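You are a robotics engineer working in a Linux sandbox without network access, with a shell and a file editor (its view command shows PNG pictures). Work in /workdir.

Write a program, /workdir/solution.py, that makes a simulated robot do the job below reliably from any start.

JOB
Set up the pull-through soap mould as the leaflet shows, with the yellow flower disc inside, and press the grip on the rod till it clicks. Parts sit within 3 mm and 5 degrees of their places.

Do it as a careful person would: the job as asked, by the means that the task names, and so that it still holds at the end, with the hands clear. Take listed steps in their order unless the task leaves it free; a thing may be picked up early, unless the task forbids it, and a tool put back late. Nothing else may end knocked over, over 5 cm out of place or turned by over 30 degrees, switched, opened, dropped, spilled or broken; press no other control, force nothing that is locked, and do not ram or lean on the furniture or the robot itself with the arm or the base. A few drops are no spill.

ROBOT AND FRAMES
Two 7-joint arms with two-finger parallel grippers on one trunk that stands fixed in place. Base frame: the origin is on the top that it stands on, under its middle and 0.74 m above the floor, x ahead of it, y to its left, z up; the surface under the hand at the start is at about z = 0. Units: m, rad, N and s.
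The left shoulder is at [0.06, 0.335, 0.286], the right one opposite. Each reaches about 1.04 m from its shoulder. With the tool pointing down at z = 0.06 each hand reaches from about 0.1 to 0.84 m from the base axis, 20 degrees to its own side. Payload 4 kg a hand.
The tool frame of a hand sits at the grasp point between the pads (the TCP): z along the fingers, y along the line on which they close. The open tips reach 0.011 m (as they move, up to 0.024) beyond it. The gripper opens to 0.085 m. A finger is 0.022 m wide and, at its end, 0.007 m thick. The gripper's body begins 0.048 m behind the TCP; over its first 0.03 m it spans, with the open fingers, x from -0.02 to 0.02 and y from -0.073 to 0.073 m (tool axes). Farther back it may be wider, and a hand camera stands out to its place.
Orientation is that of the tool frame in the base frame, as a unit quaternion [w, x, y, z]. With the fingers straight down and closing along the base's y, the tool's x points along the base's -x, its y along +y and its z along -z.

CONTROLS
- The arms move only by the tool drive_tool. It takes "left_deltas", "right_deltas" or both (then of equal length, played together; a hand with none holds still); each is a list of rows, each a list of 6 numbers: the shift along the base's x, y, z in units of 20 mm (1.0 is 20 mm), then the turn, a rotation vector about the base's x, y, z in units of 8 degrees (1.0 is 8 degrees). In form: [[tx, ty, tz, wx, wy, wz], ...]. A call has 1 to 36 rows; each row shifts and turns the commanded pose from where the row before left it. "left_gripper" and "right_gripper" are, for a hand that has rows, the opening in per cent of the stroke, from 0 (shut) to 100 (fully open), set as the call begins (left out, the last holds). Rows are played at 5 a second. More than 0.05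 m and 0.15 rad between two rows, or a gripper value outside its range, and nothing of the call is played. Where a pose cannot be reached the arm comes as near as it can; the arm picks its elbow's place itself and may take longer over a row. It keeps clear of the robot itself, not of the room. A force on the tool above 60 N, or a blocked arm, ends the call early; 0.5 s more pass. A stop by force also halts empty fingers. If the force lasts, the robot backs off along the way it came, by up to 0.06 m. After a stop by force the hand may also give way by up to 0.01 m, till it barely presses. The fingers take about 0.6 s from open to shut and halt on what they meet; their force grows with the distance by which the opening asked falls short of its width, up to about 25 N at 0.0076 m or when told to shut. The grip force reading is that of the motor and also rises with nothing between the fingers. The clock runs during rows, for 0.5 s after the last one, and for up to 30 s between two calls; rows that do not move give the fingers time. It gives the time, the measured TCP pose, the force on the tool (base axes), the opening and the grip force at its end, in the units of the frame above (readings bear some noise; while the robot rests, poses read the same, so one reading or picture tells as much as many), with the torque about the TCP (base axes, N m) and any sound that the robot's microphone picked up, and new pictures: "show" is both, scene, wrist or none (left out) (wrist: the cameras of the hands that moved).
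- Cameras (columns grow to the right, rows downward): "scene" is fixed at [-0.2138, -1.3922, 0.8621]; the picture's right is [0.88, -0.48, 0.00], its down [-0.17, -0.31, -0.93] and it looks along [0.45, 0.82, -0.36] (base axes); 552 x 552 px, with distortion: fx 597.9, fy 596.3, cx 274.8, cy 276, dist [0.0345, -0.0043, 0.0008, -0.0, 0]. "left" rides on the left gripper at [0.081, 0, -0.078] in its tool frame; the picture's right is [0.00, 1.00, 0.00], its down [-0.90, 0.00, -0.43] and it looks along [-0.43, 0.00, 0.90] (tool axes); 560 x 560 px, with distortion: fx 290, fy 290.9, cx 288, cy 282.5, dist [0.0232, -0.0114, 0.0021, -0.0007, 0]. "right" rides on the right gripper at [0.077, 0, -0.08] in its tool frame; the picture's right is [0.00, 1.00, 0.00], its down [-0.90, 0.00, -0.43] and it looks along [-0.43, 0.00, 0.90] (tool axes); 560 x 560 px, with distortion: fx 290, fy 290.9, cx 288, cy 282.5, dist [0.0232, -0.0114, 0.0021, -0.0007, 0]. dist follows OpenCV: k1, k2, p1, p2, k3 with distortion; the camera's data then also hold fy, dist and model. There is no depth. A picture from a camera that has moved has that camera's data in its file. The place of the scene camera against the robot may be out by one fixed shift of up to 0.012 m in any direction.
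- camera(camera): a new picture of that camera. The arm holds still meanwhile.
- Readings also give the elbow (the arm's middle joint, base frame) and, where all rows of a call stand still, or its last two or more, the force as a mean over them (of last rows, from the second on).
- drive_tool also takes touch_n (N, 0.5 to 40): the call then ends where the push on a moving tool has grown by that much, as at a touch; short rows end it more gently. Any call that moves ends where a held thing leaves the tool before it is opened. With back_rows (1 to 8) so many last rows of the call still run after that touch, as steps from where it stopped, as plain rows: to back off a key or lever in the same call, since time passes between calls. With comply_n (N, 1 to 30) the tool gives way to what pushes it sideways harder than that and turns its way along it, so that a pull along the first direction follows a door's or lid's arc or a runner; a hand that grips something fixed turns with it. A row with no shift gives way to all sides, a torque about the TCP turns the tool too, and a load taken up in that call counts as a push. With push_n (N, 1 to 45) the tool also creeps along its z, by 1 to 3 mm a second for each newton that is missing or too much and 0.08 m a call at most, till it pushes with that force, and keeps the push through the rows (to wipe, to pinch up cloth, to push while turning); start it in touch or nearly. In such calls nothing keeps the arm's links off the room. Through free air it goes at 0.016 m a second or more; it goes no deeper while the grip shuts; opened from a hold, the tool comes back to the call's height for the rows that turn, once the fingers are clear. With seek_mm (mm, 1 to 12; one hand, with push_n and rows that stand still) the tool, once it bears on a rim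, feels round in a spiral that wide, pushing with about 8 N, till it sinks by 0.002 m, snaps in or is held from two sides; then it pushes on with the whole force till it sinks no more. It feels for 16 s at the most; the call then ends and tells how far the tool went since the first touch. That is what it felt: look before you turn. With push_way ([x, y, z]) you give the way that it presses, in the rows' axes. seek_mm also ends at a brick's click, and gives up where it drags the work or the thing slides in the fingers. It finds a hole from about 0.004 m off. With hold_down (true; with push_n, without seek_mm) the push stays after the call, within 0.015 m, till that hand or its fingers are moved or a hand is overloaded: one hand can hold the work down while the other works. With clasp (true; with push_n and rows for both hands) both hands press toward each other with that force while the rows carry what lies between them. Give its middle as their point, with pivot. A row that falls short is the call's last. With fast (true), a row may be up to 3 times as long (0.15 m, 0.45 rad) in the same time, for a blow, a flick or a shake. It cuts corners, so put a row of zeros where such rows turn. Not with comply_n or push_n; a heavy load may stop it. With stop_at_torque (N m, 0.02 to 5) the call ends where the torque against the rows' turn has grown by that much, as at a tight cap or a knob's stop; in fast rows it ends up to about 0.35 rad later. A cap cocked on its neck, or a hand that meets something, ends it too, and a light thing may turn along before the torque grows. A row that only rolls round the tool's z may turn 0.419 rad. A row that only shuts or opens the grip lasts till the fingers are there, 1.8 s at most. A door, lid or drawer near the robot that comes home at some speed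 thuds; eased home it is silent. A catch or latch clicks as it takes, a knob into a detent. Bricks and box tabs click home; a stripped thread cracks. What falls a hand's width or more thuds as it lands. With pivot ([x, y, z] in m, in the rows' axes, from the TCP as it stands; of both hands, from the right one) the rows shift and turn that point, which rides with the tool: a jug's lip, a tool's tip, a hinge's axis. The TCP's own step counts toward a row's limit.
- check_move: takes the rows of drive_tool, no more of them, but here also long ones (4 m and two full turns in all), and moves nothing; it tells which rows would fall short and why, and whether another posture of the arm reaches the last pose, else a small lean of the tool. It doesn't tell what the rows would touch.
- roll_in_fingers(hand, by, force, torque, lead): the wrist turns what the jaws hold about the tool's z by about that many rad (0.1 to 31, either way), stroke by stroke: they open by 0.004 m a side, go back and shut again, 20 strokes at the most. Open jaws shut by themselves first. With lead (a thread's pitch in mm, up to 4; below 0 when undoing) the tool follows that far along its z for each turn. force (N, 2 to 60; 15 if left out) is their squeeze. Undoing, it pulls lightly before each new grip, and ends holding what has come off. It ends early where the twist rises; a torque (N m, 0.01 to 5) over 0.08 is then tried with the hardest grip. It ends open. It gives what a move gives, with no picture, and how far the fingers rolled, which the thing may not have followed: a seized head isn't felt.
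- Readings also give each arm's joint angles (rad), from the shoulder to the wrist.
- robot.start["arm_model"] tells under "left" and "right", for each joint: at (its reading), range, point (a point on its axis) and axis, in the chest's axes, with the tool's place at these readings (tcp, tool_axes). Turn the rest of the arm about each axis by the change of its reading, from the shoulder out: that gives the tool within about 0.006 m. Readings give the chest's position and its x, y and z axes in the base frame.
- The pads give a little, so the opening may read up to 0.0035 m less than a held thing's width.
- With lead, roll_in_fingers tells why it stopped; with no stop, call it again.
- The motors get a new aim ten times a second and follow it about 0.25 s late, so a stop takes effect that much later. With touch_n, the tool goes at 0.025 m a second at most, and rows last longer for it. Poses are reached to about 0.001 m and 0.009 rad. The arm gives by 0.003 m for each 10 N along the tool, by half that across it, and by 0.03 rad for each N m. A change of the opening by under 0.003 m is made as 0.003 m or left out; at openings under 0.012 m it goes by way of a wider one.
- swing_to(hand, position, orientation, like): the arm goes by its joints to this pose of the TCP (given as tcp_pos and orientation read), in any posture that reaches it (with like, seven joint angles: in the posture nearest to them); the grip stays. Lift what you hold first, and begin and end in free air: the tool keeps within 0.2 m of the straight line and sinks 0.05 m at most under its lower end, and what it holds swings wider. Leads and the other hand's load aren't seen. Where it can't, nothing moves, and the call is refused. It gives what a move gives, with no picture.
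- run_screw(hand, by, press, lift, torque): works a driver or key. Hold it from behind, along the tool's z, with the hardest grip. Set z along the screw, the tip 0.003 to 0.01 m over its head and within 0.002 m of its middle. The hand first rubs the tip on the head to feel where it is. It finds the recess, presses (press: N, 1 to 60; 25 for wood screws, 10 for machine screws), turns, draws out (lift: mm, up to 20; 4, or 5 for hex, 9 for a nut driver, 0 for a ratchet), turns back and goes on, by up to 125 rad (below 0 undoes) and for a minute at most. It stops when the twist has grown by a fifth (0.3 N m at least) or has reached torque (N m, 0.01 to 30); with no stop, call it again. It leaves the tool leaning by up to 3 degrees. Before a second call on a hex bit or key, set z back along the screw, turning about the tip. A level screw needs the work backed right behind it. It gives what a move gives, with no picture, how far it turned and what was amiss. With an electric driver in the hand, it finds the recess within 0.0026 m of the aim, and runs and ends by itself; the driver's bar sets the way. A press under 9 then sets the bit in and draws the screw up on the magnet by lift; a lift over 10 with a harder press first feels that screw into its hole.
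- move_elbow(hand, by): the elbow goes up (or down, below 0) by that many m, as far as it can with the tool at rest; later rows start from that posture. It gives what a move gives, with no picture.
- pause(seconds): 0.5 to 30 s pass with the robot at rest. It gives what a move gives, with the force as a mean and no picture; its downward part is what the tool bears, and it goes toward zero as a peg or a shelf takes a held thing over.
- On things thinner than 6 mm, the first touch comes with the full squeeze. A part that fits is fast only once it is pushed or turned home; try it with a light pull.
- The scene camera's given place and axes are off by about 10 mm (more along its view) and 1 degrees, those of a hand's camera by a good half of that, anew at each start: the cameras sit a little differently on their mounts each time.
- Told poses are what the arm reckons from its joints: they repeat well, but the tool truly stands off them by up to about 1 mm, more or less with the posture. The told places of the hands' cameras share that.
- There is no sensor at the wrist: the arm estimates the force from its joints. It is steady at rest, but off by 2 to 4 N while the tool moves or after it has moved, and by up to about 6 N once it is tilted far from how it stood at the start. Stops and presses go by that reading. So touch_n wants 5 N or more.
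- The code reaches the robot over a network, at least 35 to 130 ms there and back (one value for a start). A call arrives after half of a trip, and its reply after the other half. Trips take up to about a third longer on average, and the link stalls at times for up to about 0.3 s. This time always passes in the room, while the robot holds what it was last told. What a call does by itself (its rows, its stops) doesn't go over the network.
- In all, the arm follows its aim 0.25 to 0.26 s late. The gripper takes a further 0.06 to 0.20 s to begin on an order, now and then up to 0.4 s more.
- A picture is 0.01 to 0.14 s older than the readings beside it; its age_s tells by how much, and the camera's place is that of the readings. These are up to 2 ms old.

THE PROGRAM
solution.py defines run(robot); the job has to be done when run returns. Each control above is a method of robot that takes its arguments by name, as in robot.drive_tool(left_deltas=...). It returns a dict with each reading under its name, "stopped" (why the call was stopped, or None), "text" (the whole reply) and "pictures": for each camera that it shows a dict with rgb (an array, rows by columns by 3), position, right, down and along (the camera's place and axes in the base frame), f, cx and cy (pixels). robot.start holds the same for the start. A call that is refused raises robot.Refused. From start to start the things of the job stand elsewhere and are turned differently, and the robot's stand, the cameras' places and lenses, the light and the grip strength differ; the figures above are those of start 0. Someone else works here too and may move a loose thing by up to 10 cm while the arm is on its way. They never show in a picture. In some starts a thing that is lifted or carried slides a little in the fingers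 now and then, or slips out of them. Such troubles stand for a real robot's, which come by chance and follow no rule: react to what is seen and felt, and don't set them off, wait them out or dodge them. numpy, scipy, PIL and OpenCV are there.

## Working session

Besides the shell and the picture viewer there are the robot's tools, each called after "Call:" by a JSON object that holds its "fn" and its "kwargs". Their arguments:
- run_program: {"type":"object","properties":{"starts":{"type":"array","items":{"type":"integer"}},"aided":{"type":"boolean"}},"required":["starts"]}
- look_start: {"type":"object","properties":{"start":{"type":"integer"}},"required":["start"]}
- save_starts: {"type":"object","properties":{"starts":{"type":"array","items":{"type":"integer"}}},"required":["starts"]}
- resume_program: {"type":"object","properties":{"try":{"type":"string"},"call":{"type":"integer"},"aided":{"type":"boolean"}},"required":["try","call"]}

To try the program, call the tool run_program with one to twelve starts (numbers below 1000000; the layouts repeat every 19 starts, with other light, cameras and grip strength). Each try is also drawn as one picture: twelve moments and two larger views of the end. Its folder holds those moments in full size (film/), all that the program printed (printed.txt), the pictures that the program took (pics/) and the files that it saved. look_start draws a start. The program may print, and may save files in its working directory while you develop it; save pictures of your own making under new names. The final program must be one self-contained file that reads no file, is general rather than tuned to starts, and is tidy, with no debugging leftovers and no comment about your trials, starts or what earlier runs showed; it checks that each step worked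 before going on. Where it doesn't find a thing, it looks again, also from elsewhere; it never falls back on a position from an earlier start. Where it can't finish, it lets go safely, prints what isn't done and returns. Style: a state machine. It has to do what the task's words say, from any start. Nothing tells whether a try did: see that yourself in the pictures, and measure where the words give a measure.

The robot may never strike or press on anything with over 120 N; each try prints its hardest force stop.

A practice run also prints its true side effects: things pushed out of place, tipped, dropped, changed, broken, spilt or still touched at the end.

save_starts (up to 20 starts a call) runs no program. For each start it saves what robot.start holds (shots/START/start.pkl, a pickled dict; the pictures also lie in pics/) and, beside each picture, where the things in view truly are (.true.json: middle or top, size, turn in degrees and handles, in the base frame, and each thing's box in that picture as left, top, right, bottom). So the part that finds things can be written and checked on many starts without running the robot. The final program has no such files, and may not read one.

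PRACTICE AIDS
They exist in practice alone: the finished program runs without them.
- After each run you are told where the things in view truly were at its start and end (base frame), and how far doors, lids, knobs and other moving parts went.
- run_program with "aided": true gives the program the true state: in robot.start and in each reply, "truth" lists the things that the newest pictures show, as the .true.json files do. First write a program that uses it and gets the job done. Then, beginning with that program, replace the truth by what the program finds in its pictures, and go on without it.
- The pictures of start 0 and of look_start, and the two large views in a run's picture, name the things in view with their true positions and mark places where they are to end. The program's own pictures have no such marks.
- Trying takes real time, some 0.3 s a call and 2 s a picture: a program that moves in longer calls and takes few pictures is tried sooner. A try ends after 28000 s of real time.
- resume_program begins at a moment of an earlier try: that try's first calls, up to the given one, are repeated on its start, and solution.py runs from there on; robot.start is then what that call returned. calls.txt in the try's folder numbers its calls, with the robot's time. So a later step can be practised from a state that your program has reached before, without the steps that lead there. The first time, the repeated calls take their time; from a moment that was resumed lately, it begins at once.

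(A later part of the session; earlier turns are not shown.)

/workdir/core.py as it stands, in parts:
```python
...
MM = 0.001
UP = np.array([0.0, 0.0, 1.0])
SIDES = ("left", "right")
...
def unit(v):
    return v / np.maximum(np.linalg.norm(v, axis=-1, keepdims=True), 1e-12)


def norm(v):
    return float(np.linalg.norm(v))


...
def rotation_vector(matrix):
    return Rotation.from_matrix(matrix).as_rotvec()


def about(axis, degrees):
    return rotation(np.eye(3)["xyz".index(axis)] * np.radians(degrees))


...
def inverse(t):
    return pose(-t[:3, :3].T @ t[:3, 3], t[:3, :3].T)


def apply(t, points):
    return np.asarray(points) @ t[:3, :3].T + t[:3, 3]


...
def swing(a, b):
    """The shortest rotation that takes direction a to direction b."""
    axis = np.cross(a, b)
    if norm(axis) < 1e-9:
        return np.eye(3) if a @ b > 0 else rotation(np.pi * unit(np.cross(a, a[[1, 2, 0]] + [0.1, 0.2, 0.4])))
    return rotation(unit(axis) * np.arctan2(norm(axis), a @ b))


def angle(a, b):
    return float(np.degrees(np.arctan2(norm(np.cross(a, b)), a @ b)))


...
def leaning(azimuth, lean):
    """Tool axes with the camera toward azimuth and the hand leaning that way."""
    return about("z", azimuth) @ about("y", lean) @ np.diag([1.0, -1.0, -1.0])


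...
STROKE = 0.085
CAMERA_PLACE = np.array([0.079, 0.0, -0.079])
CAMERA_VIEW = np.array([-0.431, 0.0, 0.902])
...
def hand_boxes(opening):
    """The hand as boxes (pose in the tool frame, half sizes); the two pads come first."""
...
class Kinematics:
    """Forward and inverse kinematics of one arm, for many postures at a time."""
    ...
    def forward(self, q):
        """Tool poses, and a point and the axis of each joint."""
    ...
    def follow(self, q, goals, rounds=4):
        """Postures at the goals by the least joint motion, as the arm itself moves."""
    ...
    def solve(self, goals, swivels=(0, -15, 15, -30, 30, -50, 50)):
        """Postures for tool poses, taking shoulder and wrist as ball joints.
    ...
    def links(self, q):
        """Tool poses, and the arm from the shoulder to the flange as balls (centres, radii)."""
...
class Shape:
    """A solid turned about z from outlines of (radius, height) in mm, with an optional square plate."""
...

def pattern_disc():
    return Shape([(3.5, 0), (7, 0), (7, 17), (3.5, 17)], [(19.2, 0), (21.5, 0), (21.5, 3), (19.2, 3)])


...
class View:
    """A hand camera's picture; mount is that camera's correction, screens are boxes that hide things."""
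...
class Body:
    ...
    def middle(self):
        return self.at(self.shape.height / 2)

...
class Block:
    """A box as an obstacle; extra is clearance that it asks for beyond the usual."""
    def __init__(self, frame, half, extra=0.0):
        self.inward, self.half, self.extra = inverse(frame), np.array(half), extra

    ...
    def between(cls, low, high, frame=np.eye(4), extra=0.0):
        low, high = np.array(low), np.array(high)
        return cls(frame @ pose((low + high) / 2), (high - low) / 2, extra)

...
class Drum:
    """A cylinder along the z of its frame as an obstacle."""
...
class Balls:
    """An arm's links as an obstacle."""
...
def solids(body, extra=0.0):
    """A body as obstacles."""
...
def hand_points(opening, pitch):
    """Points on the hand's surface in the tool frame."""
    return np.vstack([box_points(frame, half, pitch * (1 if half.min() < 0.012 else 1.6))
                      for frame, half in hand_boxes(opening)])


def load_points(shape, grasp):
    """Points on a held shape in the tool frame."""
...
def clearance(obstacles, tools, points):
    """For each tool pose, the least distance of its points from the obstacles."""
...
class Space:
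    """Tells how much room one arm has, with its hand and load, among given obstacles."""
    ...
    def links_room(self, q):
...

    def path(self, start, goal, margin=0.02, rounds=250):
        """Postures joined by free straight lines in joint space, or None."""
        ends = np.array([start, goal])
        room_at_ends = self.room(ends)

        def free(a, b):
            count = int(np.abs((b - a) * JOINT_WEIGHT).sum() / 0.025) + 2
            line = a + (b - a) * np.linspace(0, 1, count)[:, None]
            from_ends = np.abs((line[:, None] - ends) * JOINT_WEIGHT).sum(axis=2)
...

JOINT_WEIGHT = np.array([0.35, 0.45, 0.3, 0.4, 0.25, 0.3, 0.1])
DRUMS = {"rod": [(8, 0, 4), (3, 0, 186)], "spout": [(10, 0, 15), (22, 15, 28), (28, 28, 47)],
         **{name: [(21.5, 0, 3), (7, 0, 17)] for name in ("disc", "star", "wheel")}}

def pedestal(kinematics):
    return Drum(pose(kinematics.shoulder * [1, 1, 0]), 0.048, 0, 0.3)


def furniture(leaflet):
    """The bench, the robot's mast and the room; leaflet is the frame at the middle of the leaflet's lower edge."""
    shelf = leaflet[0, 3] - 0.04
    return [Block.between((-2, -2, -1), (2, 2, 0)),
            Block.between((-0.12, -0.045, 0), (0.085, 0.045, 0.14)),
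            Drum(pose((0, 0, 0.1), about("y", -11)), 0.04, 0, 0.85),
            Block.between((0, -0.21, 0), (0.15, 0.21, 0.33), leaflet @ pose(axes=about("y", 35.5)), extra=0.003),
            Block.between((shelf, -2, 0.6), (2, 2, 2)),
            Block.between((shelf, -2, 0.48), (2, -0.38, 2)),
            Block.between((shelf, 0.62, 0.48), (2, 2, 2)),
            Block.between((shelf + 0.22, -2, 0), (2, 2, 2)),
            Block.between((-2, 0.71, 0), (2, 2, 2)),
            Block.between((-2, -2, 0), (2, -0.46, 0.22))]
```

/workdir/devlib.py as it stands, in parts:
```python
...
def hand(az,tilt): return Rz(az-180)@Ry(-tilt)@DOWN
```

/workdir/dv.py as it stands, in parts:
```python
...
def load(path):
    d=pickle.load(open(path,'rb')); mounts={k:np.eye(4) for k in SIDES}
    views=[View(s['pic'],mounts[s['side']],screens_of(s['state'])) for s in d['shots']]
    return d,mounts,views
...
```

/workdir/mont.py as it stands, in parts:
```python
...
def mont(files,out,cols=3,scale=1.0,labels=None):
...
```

```bash
cd /workdir && cat build.py dev2.py dv.py mont.py show_truth.py solution.py
```

```text
import glob,sys
src=''.join(open(f).read() for f in sorted(glob.glob('/workdir/src/*.py')))
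open('/workdir/core.py','w').write(src)
if len(sys.argv)>1: open('/workdir/solution.py','w').write(src)
import sys; sys.path.insert(0,'/workdir')
from core import *
import pickle,time
def q2R(q): return Rotation.from_quat([q[1],q[2],q[3],q[0]]).as_matrix()
def R2q(R):
    x,y,z,w=Rotation.from_matrix(R).as_quat(); return [w,x,y,z]
class Dev:
    def __init__(s,robot):
        s.r=robot; s.o=robot.start; s.K={k:Kinematics(robot.start,k) for k in SIDES}; s.shots=[]
        lf=[t for t in robot.start['truth'] if t['name']=='leaflet' and t['centre'][2]<0.3][0]
        s.obs=furniture(pose([lf['centre'][0]-0.097,lf['centre'][1],0]))+[Block.between((0.1,-0.3,0),(0.5,0.5,0.06))]
        s.truth=robot.start['truth']
        for t in s.truth:
            if t['name']=='mould pipe': s.obs.append(Drum(pose(t['centre']),0.04,-0.06,0.06))
    def q(s,k): return np.array(s.o[k+'_joint angles'])
    def T(s,k): return pose(s.o[k+'_tcp_pos'],q2R(s.o[k+'_orientation']))
    def go(s,k,G):
        K=s.K[k]; ok='right' if k=='left' else 'left'; T,c,r=s.K[ok].links(s.q(ok)[None])
        sp=Space(K,s.obs+[Balls(c[0],r),pedestal(s.K[ok]),Block.between((-0.045,-0.075,-0.17),(0.1,0.075,0.025),T[0])],hand_points(0.085,0.025))
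        q,i,sw=K.solve(G[None]); 
        if not len(q): print('no ik',k,G[:3,3]); return False
        q,g=K.follow(q,G[None][i]); room=sp.room(q)
        cost=np.abs((q-s.q(k))*JOINT_WEIGHT).sum(1)+np.abs(sw)/100+(room<0.015)*100+np.maximum(0,0.3-K.slack(q))*2
        b=cost.argmin()
        if room[b]<0.015: print('no room',k,G[:3,3],room.max()); return False
        t0=time.time(); path=sp.path(s.q(k),q[b]); t1=time.time()-t0
        if path is None: print('no path'); return False
        for w in path[1:]:
            T=K.forward(w[None])[0][0]; q0=s.q(k); t=s.o['t']
            try: s.o=s.r.swing_to(hand=k,position=T[:3,3].tolist(),orientation=R2q(T[:3,:3]),like=w.tolist())
            except s.r.Refused as e: print('refused',e); return False
            print(k,'dq',np.round(w-q0,1),'err',np.round(np.abs(s.q(k)-w).max(),3),np.round((s.T(k)-T)[:3,3]*1000,1),'dt %.1f plan %.1f'%(s.o['t']-t,t1),s.o['stopped'] or '')
        return True
    def pic(s,k,tag=''):
        o=s.r.camera(camera=k); s.shots.append(dict(side=k,pic=o['pictures'][k],state={a:b for a,b in s.o.items() if a not in('pictures','truth')},truth=o.get('truth'),tag=tag))
    def save(s): pickle.dump(dict(start=s.r.start,shots=s.shots),open('data.pkl','wb'))
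def look(target,dist,az,slant):
    R=leaning(az,slant-25.5)
    return pose(np.array(target)-dist*R@CAMERA_VIEW-R@CAMERA_PLACE,R)
from core import *
import pickle
from dev2 import q2R
from mont import mont
NAMES={'column mould foot':'foot','mould end cap':'cap','pull rod':'rod','flower pattern disc':'disc','mould pipe':'pipe','guide collar':'collar','pouring spout':'spout','rod grip':'grip','star pattern disc':'star','wheel pattern disc':'wheel'}
def screens_of(state):
    fr=[];hf=[]
    for k in SIDES:
        T=pose(state[k+'_tcp_pos'],q2R(state[k+'_orientation']))
        for f,h in hand_boxes(state[k+'_opening']): fr.append(T@f); hf.append(h+0.001)
    return np.array(fr),np.array(hf)
def load(path):
    d=pickle.load(open(path,'rb')); mounts={k:np.eye(4) for k in SIDES}
    views=[View(s['pic'],mounts[s['side']],screens_of(s['state'])) for s in d['shots']]
    return d,mounts,views
def truth_bodies(truth):
    B={}
    for t in truth:
        n=NAMES.get(t['name'])
        if n:
            R=about('z',t['yaw'])@(about('x',90) if n=='rod' else np.eye(3))
            B[n]=Body(n,pose(np.array(t['centre'])-R[:,2]*SHAPES[n].height/2,R))
    return B
def draw(view,bodies,zoom=1,crop=None,gain=1.3,size=560,boxes=False):
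    im=cv2.convertScaleAbs(view.image[:,:,::-1],alpha=gain)
    x0=y0=0
    if crop is not None:
        c=view.project(crop); h=size/zoom/2; x0,y0=c[0]-h,c[1]-h
    M=np.array([[zoom,0,-x0*zoom],[0,zoom,-y0*zoom]],float)
    im=cv2.warpAffine(im,M,(size,size),flags=cv2.INTER_CUBIC)
    for b in bodies:
        e=b.edges(view,bodies)
        if e is None: continue
        for u in e[1]: cv2.circle(im,tuple(np.round((u-[x0,y0])*zoom*16).astype(int)),16 if zoom>1 else 8,(255,0,255),-1,cv2.LINE_AA,4)
    if boxes:
        for f,h in zip(*view.screens):
            c=np.array(list(itertools.product(*[(-a,a) for a in h-0.001]))); P=apply(f,c)
            if (apply(inverse(view.pose),P)[:,2]<0.02).any(): continue
            u=(view.project(P)-[x0,y0])*zoom
            for i,j in itertools.combinations(range(8),2):
                if (c[i]==c[j]).sum()==2: cv2.line(im,tuple(u[i].astype(int)),tuple(u[j].astype(int)),(0,255,0),1)
    return im
import sys,cv2,numpy as np
def mont(files,out,cols=3,scale=1.0,labels=None):
    ims=[]
    for i,f in enumerate(files):
        im=cv2.imread(f) if isinstance(f,str) else f.copy()
        im=cv2.resize(im,(int(560*scale),int(560*scale)),interpolation=cv2.INTER_AREA if scale<1 else cv2.INTER_CUBIC)
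        lab=labels[i] if labels else (f[-34:] if isinstance(f,str) else str(i))
        cv2.putText(im,lab,(3,14),0,0.45,(0,255,255),1)
        ims.append(im)
    while len(ims)%cols: ims.append(np.zeros_like(ims[0]))
    cv2.imwrite(out,np.vstack([np.hstack(ims[i:i+cols]) for i in range(0,len(ims),cols)]))
if __name__=='__main__':
    mont(sys.argv[4:],sys.argv[1],int(sys.argv[2]),float(sys.argv[3]))
import json,glob,pickle,sys
for s in map(int,sys.argv[1:]):
    st=pickle.load(open(f'shots/{s}/start.pkl','rb'))
    print('== start',s,'L',st['left_tcp_pos'],st['left_orientation'],'R',st['right_tcp_pos'],st['right_orientation'],'scene',st['pictures']['scene']['position'], 'sh',st['arm_model']['left']['point'][1],st['chest position'])
    seen={}
    for c in ('scene','left','right'):
        for t in json.load(open(f'shots/{s}/pics/000_{c}.true.json'))['things']:
            seen.setdefault((t['name'],tuple(t['centre'])),t)
    for k,t in sorted(seen.items()):
        print('  %-24s'%t['name'],t['centre'],t['size'],'yaw',t['yaw'],'tilt',t['tilt'],t['foot_top_z'],{a:b for a,b in t.items() if a not in('name','centre','size','yaw','tilt','foot_top_z','box')} or '')
import sys; sys.path.insert(0,'/workdir')
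from dev2 import *
def run(robot):
    D=Dev(robot); T={t['name']:np.array(t['centre']) for t in D.truth}
    D.go('right',pose([0.28,-0.36,0.28],leaning(-200,0)))
    for k,sg in (('left',1),('right',-1)):
        y=0.1+0.17*sg
        for p,az,ln in (((0.28,y,0.3),180,0),((0.3,y,0.25),270,0),((0.3,y-0.03*sg,0.25),360,0),((0.34,y-0.05*sg,0.2),60,25)):
            if D.go(k,pose(p,leaning(az*sg,ln))): D.pic(k,'survey')
        names=('column mould foot','mould end cap','mould pipe','flower pattern disc') if k=='left' else ('guide collar','pouring spout','rod grip','pull rod')
        for n in names:
            for az,sl,d in ((60,55,0.16),(-20,20,0.165),(-100,50,0.16)):
                if D.go(k,look(T[n]+[0,0,0.05*(n=='mould pipe')],d,az*sg,sl)): D.pic(k,n)
        if k=='right':
            for p,az,ln in (((0.38,-0.1,0.3),200,50),((0.38,-0.1,0.42),190,60),((0.3,-0.1,0.2),0,35),((0.3,0.1,0.25),20,30)):
                if D.go(k,pose(p,leaning(az,ln))): D.pic(k,'room')
        D.go(k,pose([0.28,0.42*sg,0.28],leaning(0,0)))
    print(D.o['text'][-400:])
    D.save()
```

View /workdir/start0/pics/000_scene.png

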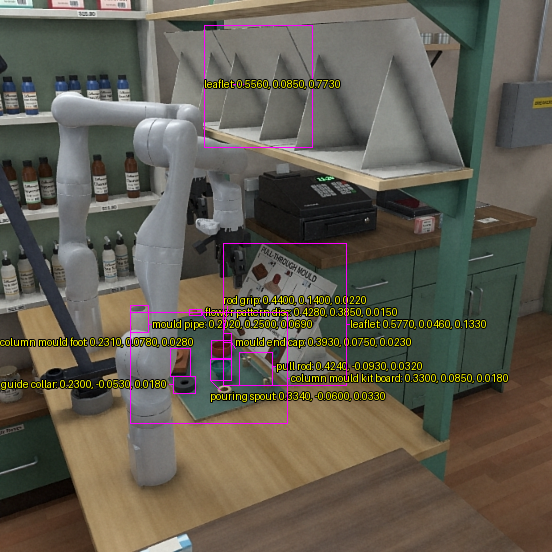

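```bash
cd /workdir && ls runs/008_start7/pics | head -100 && python3 - <<'E'
import pickle,cv2
from mont import mont
d=pickle.load(open('runs/008_start7/data.pkl','rb'))
print([(i,s['side'],s['tag']) for i,s in enumerate(d['shots'])])
ims=[s['pic']['rgb'][:,:,::-1].copy() for s in d['shots'] if s['tag'] in('survey','room')]
mont(ims,'v/a.png',4,0.8)
E
python3 show_truth.py 0 1 2 3 4 | cut -c1-130
```

```text
000_left.json
000_left.png
000_right.json
000_right.png
000_scene.json
000_scene.png
005_left.json
005_left.png
008_left.json
008_left.png
011_left.json
011_left.png
013_left.json
013_left.png
016_left.json
016_left.png
020_left.json
020_left.png
023_left.json
023_left.png
027_left.json
027_left.png
030_left.json
030_left.png
032_left.json
032_left.png
036_right.json
036_right.png
039_right.json
039_right.png
042_right.json
042_right.png
044_right.json
044_right.png
047_right.json
047_right.png
050_right.json
050_right.png
054_right.json
054_right.png
058_right.json
058_right.png
061_right.json
061_right.png
065_right.json
065_right.png
069_right.json
069_right.png
071_right.json
071_right.png
074_right.json
074_right.png
077_right.json
077_right.png
079_right.json
079_right.png
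[(0, 'left', 'survey'), (1, 'left', 'survey'), (2, 'left', 'survey'), (3, 'left', 'survey'), (4, 'left', 'column mould foot'), (5, 'left', 'column mould foot'), (6, 'left', 'mould end cap'), (7, 'left', 'mould pipe'), (8, 'left', 'mould pipe'), (9, 'left', 'mould pipe'), (10, 'right', 'survey'), (11, 'right', 'survey'), (12, 'right', 'survey'), (13, 'right', 'survey'), (14, 'right', 'pouring spout'), (15, 'right', 'pouring spout'), (16, 'right', 'pouring spout'), (17, 'right', 'rod grip'), (18, 'right', 'pull rod'), (19, 'right', 'pull rod'), (20, 'right', 'pull rod'), (21, 'right', 'room'), (22, 'right', 'room'), (23, 'right', 'room'), (24, 'right', 'room')]
== start 0 L [0.3947, 0.2362, 0.3668] [0.0, -0.001, 1.0, 0.0] R [0.3716, -0.0599, 0.2988] [0.0, 0.0, 1.0, -0.001] scene [-0.2138 -
  column mould foot        [0.231, 0.078, 0.028] [0.11, 0.11, 0.038] yaw -116.0 tilt 0 [0.009, 0.047] 
  column mould kit board   [0.33, 0.085, 0.018] [0.58, 0.26, 0.036] yaw -90.0 tilt 0 [0.0, 0.036] 
  flower pattern disc      [0.428, 0.385, 0.015] [0.043, 0.043, 0.017] yaw -42.0 tilt 19 [-0.003, 0.033] 
  guide collar             [0.23, -0.053, 0.018] [0.057, 0.057, 0.017] yaw 87.0 tilt 0 [0.009, 0.026] 
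  leaflet                  [0.556, 0.085, 0.773] [0.42, 0.193, 0.265] yaw 90.0 tilt 0 [0.64, 0.905] 
  leaflet                  [0.577, 0.046, 0.133] [0.42, 0.193, 0.265] yaw -89.0 tilt 0 [0.0, 0.265] 
  mould end cap            [0.393, 0.075, 0.023] [0.057, 0.057, 0.028] yaw -171.0 tilt 0 [0.009, 0.037] 
  mould pipe               [0.202, 0.25, 0.069] [0.05, 0.05, 0.12] yaw 103.0 tilt 0 [0.009, 0.129] 
  pouring spout            [0.334, -0.06, 0.033] [0.056, 0.056, 0.047] yaw -29.0 tilt 0 [0.009, 0.056] 
  pull rod                 [0.424, -0.093, 0.032] [0.016, 0.016, 0.186] yaw 0.0 tilt 90 [0.022, 0.042] 
  rod grip                 [0.44, 0.14, 0.022] [0.022, 0.022, 0.025] yaw 12.0 tilt 0 [0.009, 0.034] 
  star pattern disc        [0.285, 0.188, 0.018] [0.043, 0.043, 0.017] yaw -90.0 tilt 0 [0.009, 0.026] 
  wheel pattern disc       [0.285, 0.332, 0.018] [0.043, 0.043, 0.017] yaw -90.0 tilt 0 [0.009, 0.026] 
== start 1 L [0.328, 0.184, 0.3365] [0.0, -0.001, 1.0, 0.0] R [0.3449, -0.1509, 0.3675] [0.002, 0.0, 1.0, 0.001] scene [-0.0976  0
  column mould foot        [0.17, -0.073, 0.027] [0.11, 0.11, 0.038] yaw 91.0 tilt 2 [0.005, 0.048] 
  column mould kit board   [0.282, 0.137, 0.018] [0.58, 0.26, 0.036] yaw -89.0 tilt 0 [0.0, 0.036] 
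  flower pattern disc      [0.282, 0.321, 0.018] [0.043, 0.043, 0.017] yaw 2.0 tilt 0 [0.009, 0.026] 
  guide collar             [0.21, 0.027, 0.018] [0.057, 0.057, 0.017] yaw -94.0 tilt 0 [0.009, 0.026] 
  leaflet                  [0.53, 0.135, 0.133] [0.42, 0.193, 0.265] yaw -90.0 tilt 0 [0.0, 0.265] 
  mould end cap            [0.357, 0.213, 0.023] [0.057, 0.057, 0.028] yaw 165.0 tilt 0 [0.009, 0.037] 
  mould pipe               [0.382, 0.419, 0.069] [0.05, 0.05, 0.12] yaw 94.0 tilt 0 [0.009, 0.129] 
  pouring spout            [0.302, -0.174, 0.019] [0.056, 0.056, 0.047] yaw 50.0 tilt 63 [-0.017, 0.054] 
  pull rod                 [0.38, -0.039, 0.032] [0.016, 0.016, 0.186] yaw 1.0 tilt 90 [0.022, 0.042] 
  rod grip                 [0.361, 0.118, 0.022] [0.022, 0.022, 0.025] yaw -176.0 tilt 0 [0.009, 0.034] 
  star pattern disc        [0.235, 0.239, 0.018] [0.043, 0.043, 0.017] yaw -89.0 tilt 0 [0.009, 0.026] 
  wheel pattern disc       [0.232, 0.383, 0.018] [0.043, 0.043, 0.017] yaw -89.0 tilt 0 [0.009, 0.026] 
== start 2 L [0.4483, 0.5083, 0.2362] [0.0, 0.002, 1.0, 0.001] R [0.3699, 0.068, 0.2356] [0.0, 0.0, 1.0, 0.0] scene [-0.0821  0.02
  column mould foot        [0.263, 0.176, 0.028] [0.11, 0.11, 0.038] yaw -91.0 tilt 0 [0.009, 0.047] 
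  column mould kit board   [0.323, 0.175, 0.018] [0.58, 0.26, 0.036] yaw -91.0 tilt 0 [0.0, 0.036] 
  flower pattern disc      [0.219, 0.302, 0.018] [0.043, 0.043, 0.017] yaw -177.0 tilt 0 [0.009, 0.026] 
  guide collar             [0.207, -0.05, 0.018] [0.057, 0.057, 0.017] yaw 54.0 tilt 0 [0.009, 0.026] 
  leaflet                  [0.584, 0.162, 0.133] [0.42, 0.193, 0.265] yaw -90.0 tilt 0 [0.0, 0.265] 
  mould end cap            [0.416, 0.171, 0.023] [0.057, 0.057, 0.028] yaw 13.0 tilt 0 [0.009, 0.037] 
  mould pipe               [0.382, 0.462, 0.069] [0.05, 0.05, 0.12] yaw 72.0 tilt 0 [0.009, 0.129] 
  pouring spout            [0.202, 0.072, 0.033] [0.056, 0.056, 0.047] yaw 77.0 tilt 0 [0.009, 0.056] 
  pull rod                 [0.415, -0.004, 0.032] [0.016, 0.016, 0.186] yaw -1.0 tilt 90 [0.022, 0.042] 
  rod grip                 [0.43, 0.264, 0.022] [0.022, 0.022, 0.025] yaw -163.0 tilt 0 [0.009, 0.034] 
  star pattern disc        [0.279, 0.279, 0.018] [0.043, 0.043, 0.017] yaw -91.0 tilt 0 [0.009, 0.026] 
  wheel pattern disc       [0.28, 0.423, 0.018] [0.043, 0.043, 0.017] yaw -91.0 tilt 0 [0.009, 0.026] 
== start 3 L [0.3902, 0.2437, 0.3081] [0.0, 0.0, 1.0, 0.0] R [0.3684, -0.0756, 0.3656] [0.0, -0.001, 1.0, 0.0] scene [-0.282  -1.5
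  column mould foot        [0.269, 0.064, 0.028] [0.11, 0.11, 0.038] yaw -91.0 tilt 0 [0.009, 0.047] 
  column mould kit board   [0.329, 0.063, 0.018] [0.58, 0.26, 0.036] yaw -91.0 tilt 0 [0.0, 0.036] 
  flower pattern disc      [0.306, -0.053, 0.018] [0.043, 0.043, 0.017] yaw 37.0 tilt 0 [0.009, 0.026] 
  guide collar             [0.353, -0.179, 0.018] [0.057, 0.057, 0.017] yaw 44.0 tilt 0 [0.009, 0.026] 
  leaflet                  [0.556, 0.085, 0.773] [0.42, 0.193, 0.265] yaw 90.0 tilt 0 [0.64, 0.905] 
  leaflet                  [0.58, 0.085, 0.133] [0.42, 0.193, 0.265] yaw -90.0 tilt 0 [0.0, 0.265] 
  mould end cap            [0.357, 0.163, 0.023] [0.057, 0.057, 0.028] yaw 174.0 tilt 0 [0.009, 0.037] 
  mould pipe               [0.505, 0.412, 0.025] [0.05, 0.05, 0.12] yaw -38.0 tilt 90 [-0.009, 0.058] 
  pouring spout            [0.203, -0.121, 0.033] [0.056, 0.056, 0.047] yaw -174.0 tilt 0 [0.009, 0.056] 
  pull rod                 [0.42, -0.117, 0.032] [0.016, 0.016, 0.186] yaw -1.0 tilt 90 [0.022, 0.042] 
  rod grip                 [0.413, 0.049, 0.022] [0.022, 0.022, 0.025] yaw 174.0 tilt 0 [0.009, 0.034] 
  star pattern disc        [0.285, 0.166, 0.018] [0.043, 0.043, 0.017] yaw -91.0 tilt 0 [0.009, 0.026] 
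  wheel pattern disc       [0.287, 0.31, 0.018] [0.043, 0.043, 0.017] yaw -91.0 tilt 0 [0.009, 0.026] 
== start 4 L [0.4439, 0.3135, 0.2358] [0.0, 0.0, 1.0, 0.0] R [0.3705, -0.065, 0.2358] [0.0, 0.0, 1.0, 0.0] scene [-0.097   0.0189 
  column mould foot        [0.22, 0.085, 0.028] [0.11, 0.11, 0.038] yaw -90.0 tilt 0 [0.009, 0.047] 
  column mould kit board   [0.28, 0.085, 0.018] [0.58, 0.26, 0.036] yaw -90.0 tilt 0 [0.0, 0.036] 
  flower pattern disc      [0.203, 0.262, 0.018] [0.043, 0.043, 0.017] yaw -112.0 tilt 0 [0.009, 0.026] 
  guide collar             [0.292, -0.095, 0.018] [0.057, 0.057, 0.017] yaw 144.0 tilt 0 [0.009, 0.026] 
  leaflet                  [0.524, 0.081, 0.133] [0.42, 0.193, 0.265] yaw -89.0 tilt 0 [0.0, 0.265] 
  mould end cap            [0.347, 0.055, 0.023] [0.057, 0.057, 0.028] yaw -169.0 tilt 0 [0.009, 0.037] 
  mould pipe               [0.37, 0.347, 0.069] [0.05, 0.05, 0.12] yaw -99.0 tilt 0 [0.009, 0.129] 
  pouring spout            [0.112, -0.038, 0.018] [0.056, 0.056, 0.047] yaw -63.0 tilt 64 [-0.028, 0.064] 
  pull rod                 [0.374, -0.093, 0.032] [0.016, 0.016, 0.186] yaw 0.0 tilt 90 [0.022, 0.042] 
  rod grip                 [0.349, 0.132, 0.022] [0.022, 0.022, 0.025] yaw 49.0 tilt 0 [0.009, 0.034] 
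  star pattern disc        [0.235, 0.188, 0.018] [0.043, 0.043, 0.017] yaw -90.0 tilt 0 [0.009, 0.026] 
  wheel pattern disc       [0.235, 0.332, 0.018] [0.043, 0.043, 0.017] yaw -90.0 tilt 0 [0.009, 0.026] 
```

View /workdir/v/a.png

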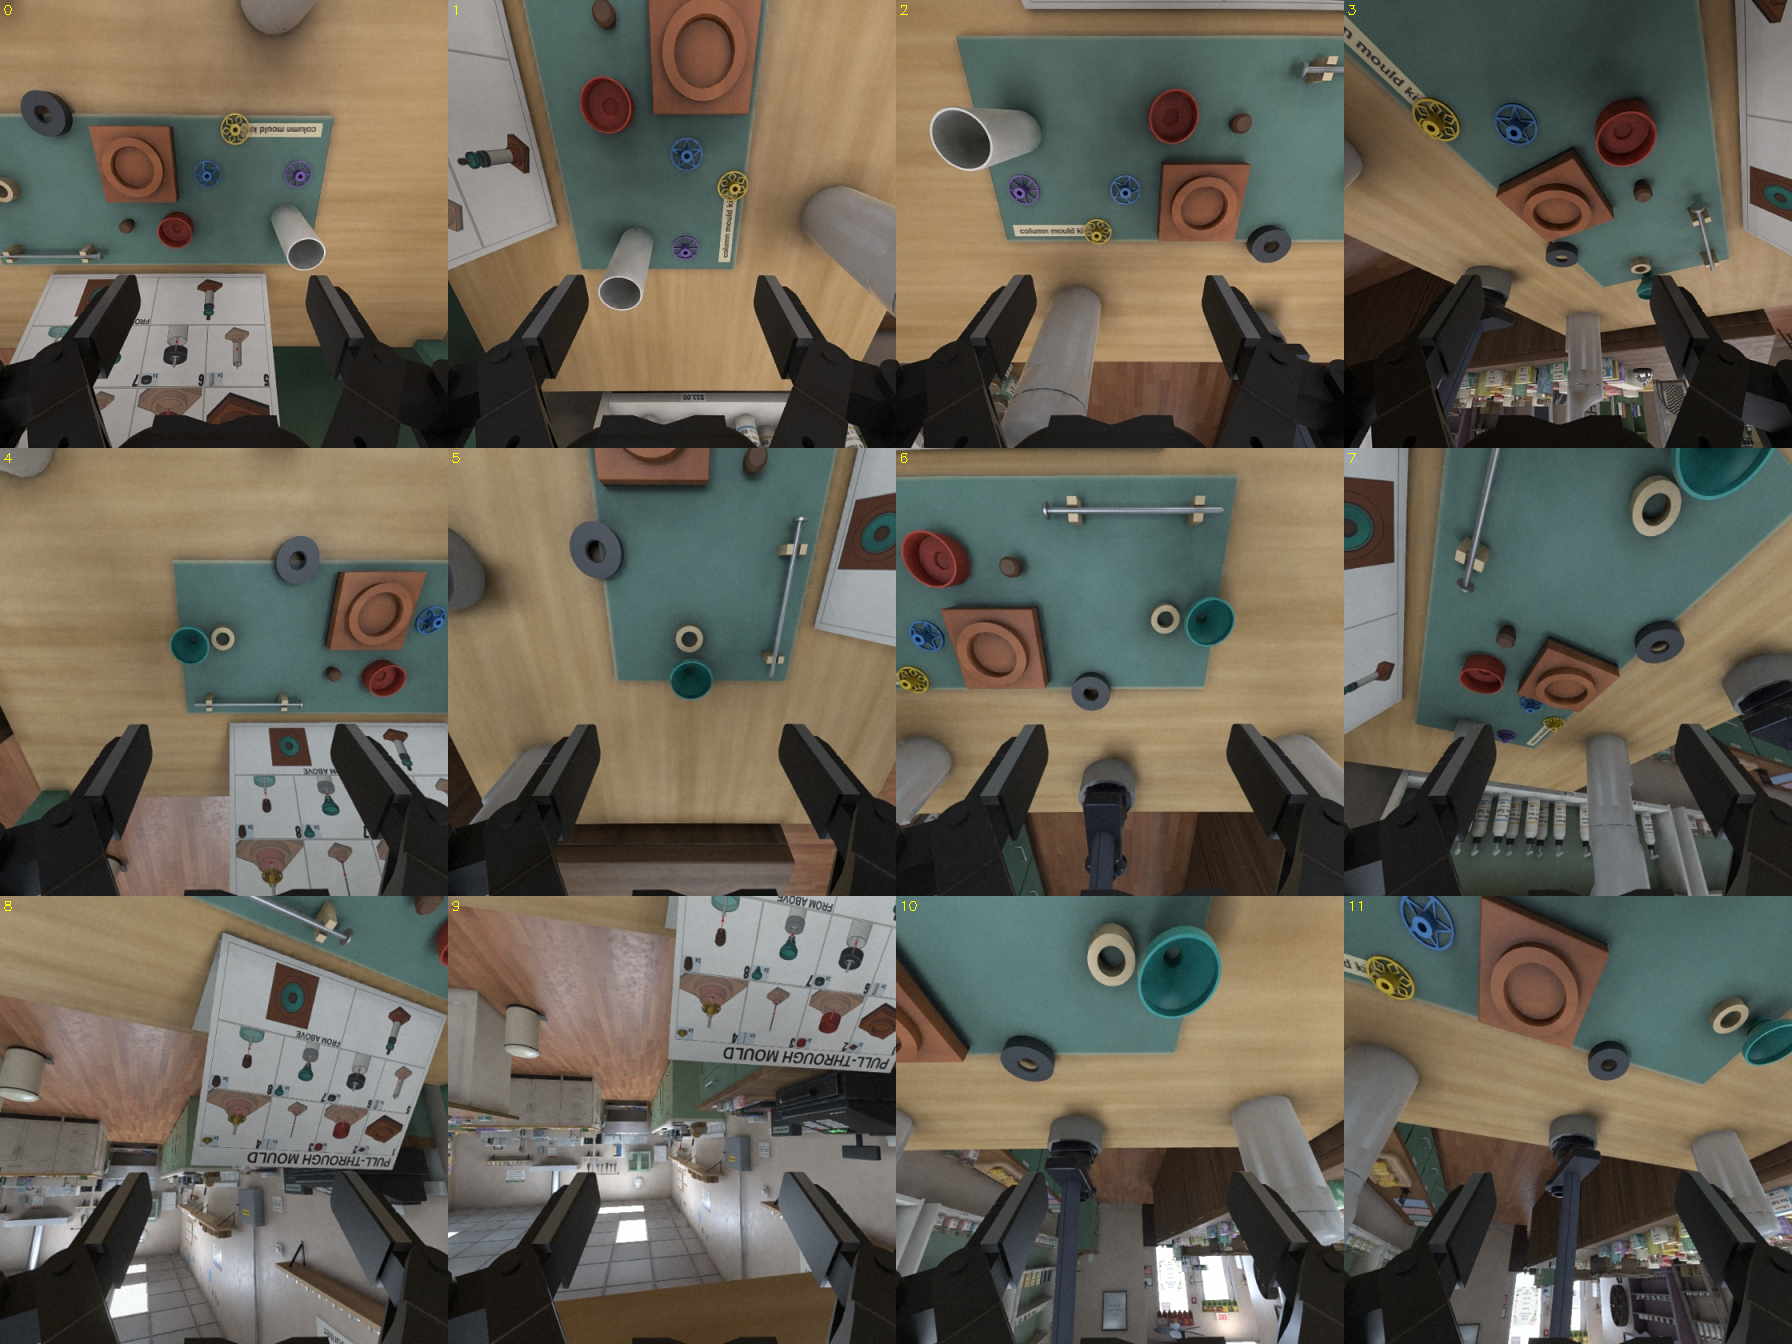

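```bash
cd /workdir && cat t3.py && python3 - <<'E'
import pickle
d=pickle.load(open('runs/008_start7/data.pkl','rb'))
s=d['shots'][5]
print(s['state'].keys()); print(s['state']['text']); print({k:v for k,v in s['pic'].items() if k!='rgb'})
print(d['start'].keys())
E
cat runs/008_start7/calls.txt | head -8 | cut -c1-250; grep -h -i "sound\|heard" -r runs/*/printed.txt | head
```

```text
from dv import *
import sys
def circles(b,views,bodies):
    """per profile vertex: least-squares change of radius and height"""
    out=[]
    for (r,z) in b.shape.a:
        if r==0: continue
        J=[];E=[];W=[]
        for v in views:
            if norm(v.pose[:3,3]-b.middle)>0.26: continue
            e=b.edges(v,bodies,2.0)
            if e is None: continue
            P,U,N,S=e; L=apply(inverse(b.pose),P); m=(np.abs(np.hypot(L[:,0],L[:,1])-r)<1e-6)&(np.abs(L[:,2]-z)<1e-6)
            if m.sum()<3: continue
            off,cl=nearest_edges(v.image,U[m],N[m],2.5)
            rad=unit(L[m]*[1,1,0])@b.pose[:3,:3].T
            J.append(np.c_[(S[m]*rad).sum(1),S[m]@b.axis]);E.append(off);W.append(cl)
        if not J: continue
        J=np.vstack(J)/1000;E=np.concatenate(E);W=np.concatenate(W);x=np.zeros(2)
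        for _ in range(20):
            w=W/(1+((E-J@x)/0.4)**2); x=np.linalg.solve(J.T*w@J+np.eye(2)*0.5,J.T@(w*E))
        out.append('(%.1f,%.1f)->(%.2f,%.2f) n%d/%d'%(r*1000,z*1000,r*1000+x[0],z*1000+x[1],w.sum(),len(w)))
    print(b.name,np.round(b.place,4),round(b.tilt,2),round(b.support,2),'; '.join(out))
if __name__=='__main__':
    d,mounts,views=load(sys.argv[1])
    B=truth_bodies(d['start']['truth'])
    bd=[t for t in d['start']['truth'] if 'board' in t['name']][0]
    B['ring']=Body('ring',pose(np.array(bd['centre'])+[-0.018,-0.22,-0.009]))
    bodies=list(B.values())
    for b in bodies:
        if b.name!='rod': b.expect((30,30,30),(0.05,0.05,30))
    sv=[v for v,s in zip(views,d['shots']) if s['tag']=='survey']
    fit(bodies,sv,(8,8,6,5,4,3,2,2),mounts=list(mounts.values()))
    fit(bodies,views,(3,3,2,2,2,2),mounts=list(mounts.values()),play=0.0005)
    for k,m in mounts.items(): print(k,np.round(m[:3,3]*1000,2),np.round(np.degrees(rotation_vector(m[:3,:3])),2))
    print('shift rms',np.round(np.sqrt(np.mean([v.shift**2 for v in views],0))*1000,2))
    for b in bodies: circles(b,views,bodies)
    print('ring rel',B['ring'].place-bd['centre'])
    ims=[]
    for n in sys.argv[2:]:
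        b=B[n]
        c=[v for v in views if v.within(v.project(b.middle),40) and not v.hidden(b.middle[None])[0]]
        c.sort(key=lambda v:norm(v.pose[:3,3]-b.middle)+0.1*abs(unit(v.pose[:3,3]-b.middle)[2]))
        for v in c[:3]:
            z=560/(np.hypot(b.shape.radius*2,b.shape.height if n!='rod' else 0.02)*1.25*290/norm(v.pose[:3,3]-b.middle))
            ims.append(draw(v,bodies,z,b.middle if n!='rod' else b.at(0.186*(len(ims)%2))))
    if ims: mont(ims,'v/a.png',6 if len(ims)>9 else 3,0.6 if len(ims)>9 else 0.9)
dict_keys(['stopped', 'text', 't', 'left_tcp_pos', 'left_orientation', 'left_force', 'left_torque', 'left_opening', 'left_gripper_force', 'left_joint angles', 'left_elbow', 'right_tcp_pos', 'right_orientation', 'right_force', 'right_torque', 'right_opening', 'right_gripper_force', 'right_joint angles', 'right_elbow', 'chest position', 'chest axes', 'head pan, tilt'])
t: 28.1
left_tcp_pos: [0.2671, 0.1174, 0.0912]
left_orientation: [0.164, -0.628, 0.749, 0.135]
left_force: [0.0, -0.4, 0.6]
left_torque: [0.1, 0.04, 0.04]
left_opening: 0.0851
left_gripper_force: 0.1
left_joint angles: [1.049, 0.56, -0.03, 2.04, 0.354, 0.913, 0.398]
left_elbow: [0.1762, 0.1391, 0.6421]
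right_tcp_pos: [0.2804, -0.3601, 0.28]
right_orientation: [0.001, 0.173, 0.985, -0.002]
right_force: [0.6, 0.3, 0.3]
right_torque: [-0.08, 0.02, 0.04]
right_opening: 0.0851
right_gripper_force: 0.0
right_joint angles: [0.731, -0.26, 0.672, 2.121, 0.175, 1.23, 2.662]
right_elbow: [-0.0131, -0.405, 0.6929]
chest position: [0.0, -0.0, 0.2861]
chest axes: [[1.0, 0.0, 0.0], [0.0, 1.0, 0.0], [0.0, 0.0, 1.0]]
head pan, tilt: [0.339, 1.038]
{'position': array([0.2485, 0.0161, 0.1322]), 'right': array([-0.9846,  0.1748, -0.0031]), 'down': array([0.1103, 0.6349, 0.7647]), 'along': array([ 0.1357,  0.7526, -0.6445]), 'f': 290.0, 'cx': 288.0, 'cy': 282.5, 'fy': 290.9, 'dist': array([ 0.0232, -0.0114,  0.0021, -0.0007,  0.    ]), 'model': 'radial', 'age_s': 0.098}
dict_keys(['stopped', 'text', 't', 'left_tcp_pos', 'left_orientation', 'left_force', 'left_torque', 'left_opening', 'left_gripper_force', 'left_joint angles', 'left_elbow', 'right_tcp_pos', 'right_orientation', 'right_force', 'right_torque', 'right_opening', 'right_gripper_force', 'right_joint angles', 'right_elbow', 'chest position', 'chest axes', 'head pan, tilt', 'truth', 'pictures', 'arm_model'])
1 1.3 s swing_to
2 3.9 s swing_to
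3 6.2 s swing_to
4 6.3 s camera
5 11.5 s swing_to
6 11.5 s camera
7 17.1 s swing_to
8 17.2 s camera
```

```bash
cd /workdir && python3 - <<'E'
s=open('src/b_shapes.py').read()
i=s.index('def pattern_disc')
s=s[:i]+'''DISC = Shape([(3.4, 0), (7.5, 0), (7.5, 17), (3.4, 17)], [(19.2, 0), (21.5, 0), (21.5, 3), (19.2, 3)])
SHAPES = {
    "foot": Shape([(0, 0), (42.3, 26), (42.3, 38), (30.6, 38), (29.3, 25), (0, 25)], plate=(55, 26)),
    "cap": Shape([(0, 0), (28.4, 0), (28.5, 28), (26.6, 28), (25.5, 7), (8.6, 7), (8.6, 3.5), (0, 3.5)]),
    "rod": Shape([(0, 0), (7.8, 0), (8, 4), (3, 4), (3, 183.7), (1.7, 186), (0, 186)]),
    "disc": DISC,
    "pipe": Shape([(22.5, 0), (24.9, 0), (24.9, 120), (22.5, 120)]),
    "collar": Shape([(26, 0), (28.7, 0), (28.7, 17), (11.7, 17), (10.4, 13), (26, 13)]),
    "spout": Shape([(7.5, 0), (10, 0), (10, 16.5), (14.9, 16.5), (28, 37.6), (28, 47), (26, 47), (26, 38), (7.5, 16.5)]),
    "grip": Shape([(4.5, 0), (8, 0), (11, 12), (11, 21), (8, 25), (0, 25), (0, 15), (3.2, 15), (3.2, 2)]),
    "star": DISC,
    "wheel": DISC,
    "ring": Shape([(10.7, 0), (18.4, 0), (18.4, 16), (10.7, 16)]),
}
'''
open('src/b_shapes.py','w').write(s)

s=open('src/e_plan.py').read()
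s=s.replace("self.inward, self.half, self.extra = inverse(frame), np.array(half), extra","self.frame, self.inward, self.half, self.extra = frame, inverse(frame), np.array(half), extra")
s=s.replace('''    def path(self, start, goal, margin=0.02, rounds=250):''','''    def options(self, runs, posture, penalty=0.0):
        """The runs of tool poses that the arm can follow, best first, as (cost, run's index, first posture)."""
        kinematics = self.kinematics
        hand_room = np.full(len(runs), np.inf)
        for step in reversed(range(runs.shape[1])):
            free = hand_room > MM
            hand_room[free] = np.minimum(hand_room[free], clearance(self.obstacles + [self.pedestal], runs[free, step], self.points))
        free = np.flatnonzero(hand_room > MM)
        q, index, swivel = kinematics.solve(runs[free, 0])
        if not len(q):
            return []
        index = free[index]
        first = q = kinematics.follow(q, runs[index, 0])[0]
        good, slack, room = np.ones(len(q), bool), np.full(len(q), 0.4), np.full(len(q), 0.04)
        for step in range(runs.shape[1]):
            q, reached = kinematics.follow(q, runs[index, step], 3)
            good &= reached
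            slack, room = np.minimum(slack, kinematics.slack(q)), np.minimum(room, self.links_room(q)[0])
        cost = ((penalty + 100 * np.maximum(0.015 - hand_room, 0))[index] + 40 * (0.04 - room) + 5 * (0.4 - slack)
                + np.abs(swivel) / 80 + 0.25 * np.abs((first - posture) * JOINT_WEIGHT).sum(axis=1))
        good &= (slack > 0.1) & (room > 0.01)
        return [(cost[i], index[i], first[i]) for i in np.argsort(cost) if good[i]]

    def path(self, start, goal, margin=0.02, rounds=250):''')
s=s.replace('[(21.5, 0, 3), (7, 0, 17)]','[(21.5, 0, 3), (7.5, 0, 17)]')
open('src/e_plan.py','w').write(s)
E
cat > src/f_hand.py <<'E'


# ----------------------------------------------------------------------------
# One arm
# ----------------------------------------------------------------------------

class Trouble(Exception):
    """A step did not go as planned."""


class Hand:
    """An arm with its gripper, its camera and its load; readings is shared by both arms."""

    def __init__(self, robot, readings, side):
        self.robot, self.readings, self.side = robot, readings, side
        self.outward = 1 if side == "left" else -1
        self.kinematics = Kinematics(robot.start, side)
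        self.mount = np.eye(4)
        self.load, self.grasp, self.width = None, None, 0.0

    def reading(self, name):
        return np.array(self.readings[f"{self.side}_{name}"], float)

    @property
    def pose(self):
        return pose(self.reading("tcp_pos"), Rotation.from_quat(np.roll(self.reading("orientation"), -1)).as_matrix())

    @property
    def posture(self):
        return self.reading("joint angles")

    @property
    def opening(self):
        return float(self.reading("opening"))

    def boxes(self):
        """The hand as blocks in the base frame."""
        tool = self.pose
        return [Block(tool @ frame, half) for frame, half in hand_boxes(self.opening)]

    def limbs(self):
        """The arm as blocks in the base frame."""
        tool, points, _ = (a[0] for a in self.kinematics.forward(self.posture[None]))
        joints = [self.kinematics.shoulder * [1, 1, 0], points[1], points[3], points[5], apply(tool, -0.145 * UP)]
        return [Block(pose((a + b) / 2, swing(UP, unit(b - a))), (0.048, 0.048, norm(b - a) / 2 + end))
                for a, b, end in zip(joints, joints[1:], (0, 0.05, 0.05, 0))]

    def points(self, opening=None, pitch=0.02):
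        """Points on the hand and its load in the tool frame."""
        points = hand_points(self.opening if opening is None else opening, pitch)
        return np.vstack([points, load_points(self.load.shape, self.grasp)]) if self.load else points

    def call(self, control, **arguments):
        try:
            reply = getattr(self.robot, control)(**arguments)
        except self.robot.Refused as refusal:
            raise Trouble(f"{control} was refused: {refusal}") from None
        self.readings.update(reply)
        if self.load:
            self.load.pose = self.pose @ self.grasp
        return reply

    def rows(self, rows, **options):
        return self.call("drive_tool", **{f"{self.side}_deltas": np.asarray(rows, float).tolist()}, **options)

    def drive(self, goal, pace=0.02, **options):
        """Go straight to the goal by so many m a row; gives why the move was stopped, if it was."""
        tool = self.pose
        shift, turn = goal[:3, 3] - tool[:3, 3], rotation_vector(goal[:3, :3] @ tool[:3, :3].T)
        count = min(int(max(norm(shift) / pace, norm(turn) / 0.08)) + 1, 36)
        return self.rows([np.r_[shift / 0.02, np.degrees(turn) / 8] / count] * count, **options)["stopped"]

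    def set_fingers(self, opening):
        self.rows(np.zeros((3, 6)), **{f"{self.side}_gripper": float(np.clip(100 * opening / STROKE, 0, 100))})

    def swing_along(self, path):
        """Go through the postures, in pieces short enough for the tool to run nearly straight."""
        for start, goal in zip(path, path[1:]):
            share = np.linspace(0, 1, 9)[:, None]
            places = self.kinematics.forward(start + (goal - start) * share)[0][:, :3, 3]
            bow = np.linalg.norm(places - places[0] - (places[-1] - places[0]) * share, axis=1).max()
            for q in np.linspace(start, goal, int(np.sqrt(bow / 0.045)) + 2)[1:]:
                tool = self.kinematics.forward(q[None])[0][0]
                stopped = self.call("swing_to", hand=self.side, position=tool[:3, 3].tolist(), like=q.tolist(),
                                    orientation=np.roll(Rotation.from_matrix(tool[:3, :3]).as_quat(), 1).tolist())["stopped"]
                if stopped:
                    raise Trouble(f"the {self.side} arm was stopped: {stopped}")
E
cat > src/g_cell.py <<'E'


# ----------------------------------------------------------------------------
# The workplace
# ----------------------------------------------------------------------------

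def camera_on(target, distance, azimuth, slant):
    """The tool pose whose camera looks at the target from this azimuth, so many degrees off the vertical."""
    axes = leaning(azimuth, slant - angle(CAMERA_VIEW, UP))
    return pose(target - axes @ (distance * CAMERA_VIEW + CAMERA_PLACE), axes)


class Cell:
    """The two arms, and what is known of the things around them."""

    def __init__(self, robot):
        readings = dict(robot.start)
        self.robot = robot
        self.hands = [Hand(robot, readings, side) for side in SIDES]
        self.things = {}
        self.board, self.leaflet = None, pose((0.42, 0.1, 0))

    def other(self, hand):
        return self.hands[hand is self.hands[0]]

    def view(self, hand, picture):
        blocks = [b for h in self.hands for b in h.boxes() + h.limbs()] + furniture(self.leaflet)[1:4]
        return View(picture, hand.mount, (np.array([b.frame for b in blocks]), np.array([b.half for b in blocks]) + MM))

    def look(self, hand):
        return self.view(hand, self.robot.camera(camera=hand.side)["pictures"][hand.side])

    def obstacles(self, hand, without=(), other_arm=True):
        found = furniture(self.leaflet)
        if self.board is None or not self.things:
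            found.append(Block.between((0.1, -0.25, 0), (0.6, 0.6, 0.14)))
        else:
            found += fixtures(self.board)
        for body in self.things.values():
            if body is not hand.load and body not in without:
                found += solids(body, 0.008 if body.name == "rod" else 0.003)
        other = self.other(hand)
        found.append(pedestal(other.kinematics))
        if other_arm:
            _, centres, radii = other.kinematics.links(other.posture[None])
            found += [Balls(centres[0], radii), Block.between((-0.04, -0.075, -0.17), (0.1, 0.075, 0.025), other.pose)]
        return found

    def travel(self, hand, options):
        """Take the hand to the start of the best run that a path leads to, and give that run's index."""
        space = Space(hand.kinematics, self.obstacles(hand), hand.points())
        for _, index, posture in options[:4]:
            path = space.path(hand.posture, posture)
            if path:
                hand.swing_along(path)
                return index
        raise Trouble(f"there is no free way for the {hand.side} arm")

    def go(self, hand, poses, penalty=0.0):
        """Take the hand to the best of these poses."""
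        space = Space(hand.kinematics, self.obstacles(hand), hand.points())
        poses = np.array(poses)
        penalty = penalty + np.where(clearance(space.obstacles, poses, space.points) < 0.018, 20, 0)
        return self.travel(hand, space.options(poses[:, None], hand.posture, penalty))

    def park(self, hand):
        """Take the hand out to its own side, clear of the work."""
        place = np.array([0.33, 0.52, 0.3]) if hand.outward > 0 else np.array([0.33, -0.33, 0.3])
        if norm(hand.pose[:3, 3] - place) > 0.06:
            self.go(hand, [pose(place + UP * up, leaning(azimuth, 0)) for azimuth in range(0, 360, 30) for up in (0, 0.04)])
E
python3 - <<'E'
s=open('/workdir/src/e_plan.py').read()
s=s.replace('''            Drum(pose((0, 0, 0.1), about("y", -11)), 0.04, 0, 0.85),''','''            Block.between((-0.03, -0.03, 0), (0.03, 0.03, 0.85), pose((0, 0, 0.1), about("y", -11)), extra=0.005),''')
s+='''

def fixtures(board):
    """The kit's board and the rod's cradle on it; board is the frame under the board's middle."""
    return [Block.between((-0.13, -0.29, 0), (0.13, 0.29, BOARD_TOP), board)] + [
        Block(board @ pose((0.094, y, 0.018)), (0.015, 0.006, 0.018), 0.002) for y in (-0.11, -0.246)]
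'''
s=s.replace("JOINT_WEIGHT = np.array","BOARD_TOP = 0.009\nJOINT_WEIGHT = np.array")
open('/workdir/src/e_plan.py','w').write(s)
E
python3 build.py
cat > solution.py <<'E'
import sys; sys.path.insert(0,'/workdir')
from core import *
import pickle,time
def run(robot):
    C=Cell(robot); shots=[]
    truth={ (t['name'],t['centre'][2]>0.5):t for t in robot.start['truth']}
    def keep(h,pic,tag):
        v=C.view(h,pic); shots.append(dict(side=h.side,pic=pic,screens=v.screens,state={a:b for a,b in h.readings.items() if a not in('pictures','truth','arm_model')},tag=tag))
    def pic(h,tag):
        o=robot.camera(camera=h.side); keep(h,o['pictures'][h.side],tag)
        for t in o['truth']: truth.setdefault((t['name'],t['centre'][2]>0.5),t)
    for h in C.hands: keep(h,robot.start['pictures'][h.side],'start')
    b=np.array(truth['column mould kit board',False]['centre'])*[1,1,0]
    lf=truth.get(('leaflet',False))
    C.leaflet=pose([lf['centre'][0]-0.097,lf['centre'][1],0]) if lf else pose(b+[0.15,0,0])
    t0=time.time()
    C.park(C.hands[1])
    for h in C.hands:
        sg=h.outward
        for az,sl,d,y in ((180,22,0.41,0.17),(270,28,0.38,0.17),(0,25,0.38,0.13),(60,48,0.4,0.06)):
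            c=[(camera_on(b+[0,y*sg,0],d+e,(az+a)*sg,sl),abs(a)/20+e*30) for a in (0,-15,15,-30,30) for e in (0,0.03,0.06)]
            try:
                i=C.go(h,[x[0] for x in c],np.array([x[1] for x in c])); pic(h,'survey'); print(h.side,az,i,np.round(h.pose[:3,3],2),np.round(h.posture,1),h.readings['t'],round(time.time()-t0,1))
            except Trouble as e: print(h.side,az,e)
        C.park(h)
    pickle.dump(dict(truth=list(truth.values()),shots=shots),open('data.pkl','wb'))
E
```

```text
(no output)
```

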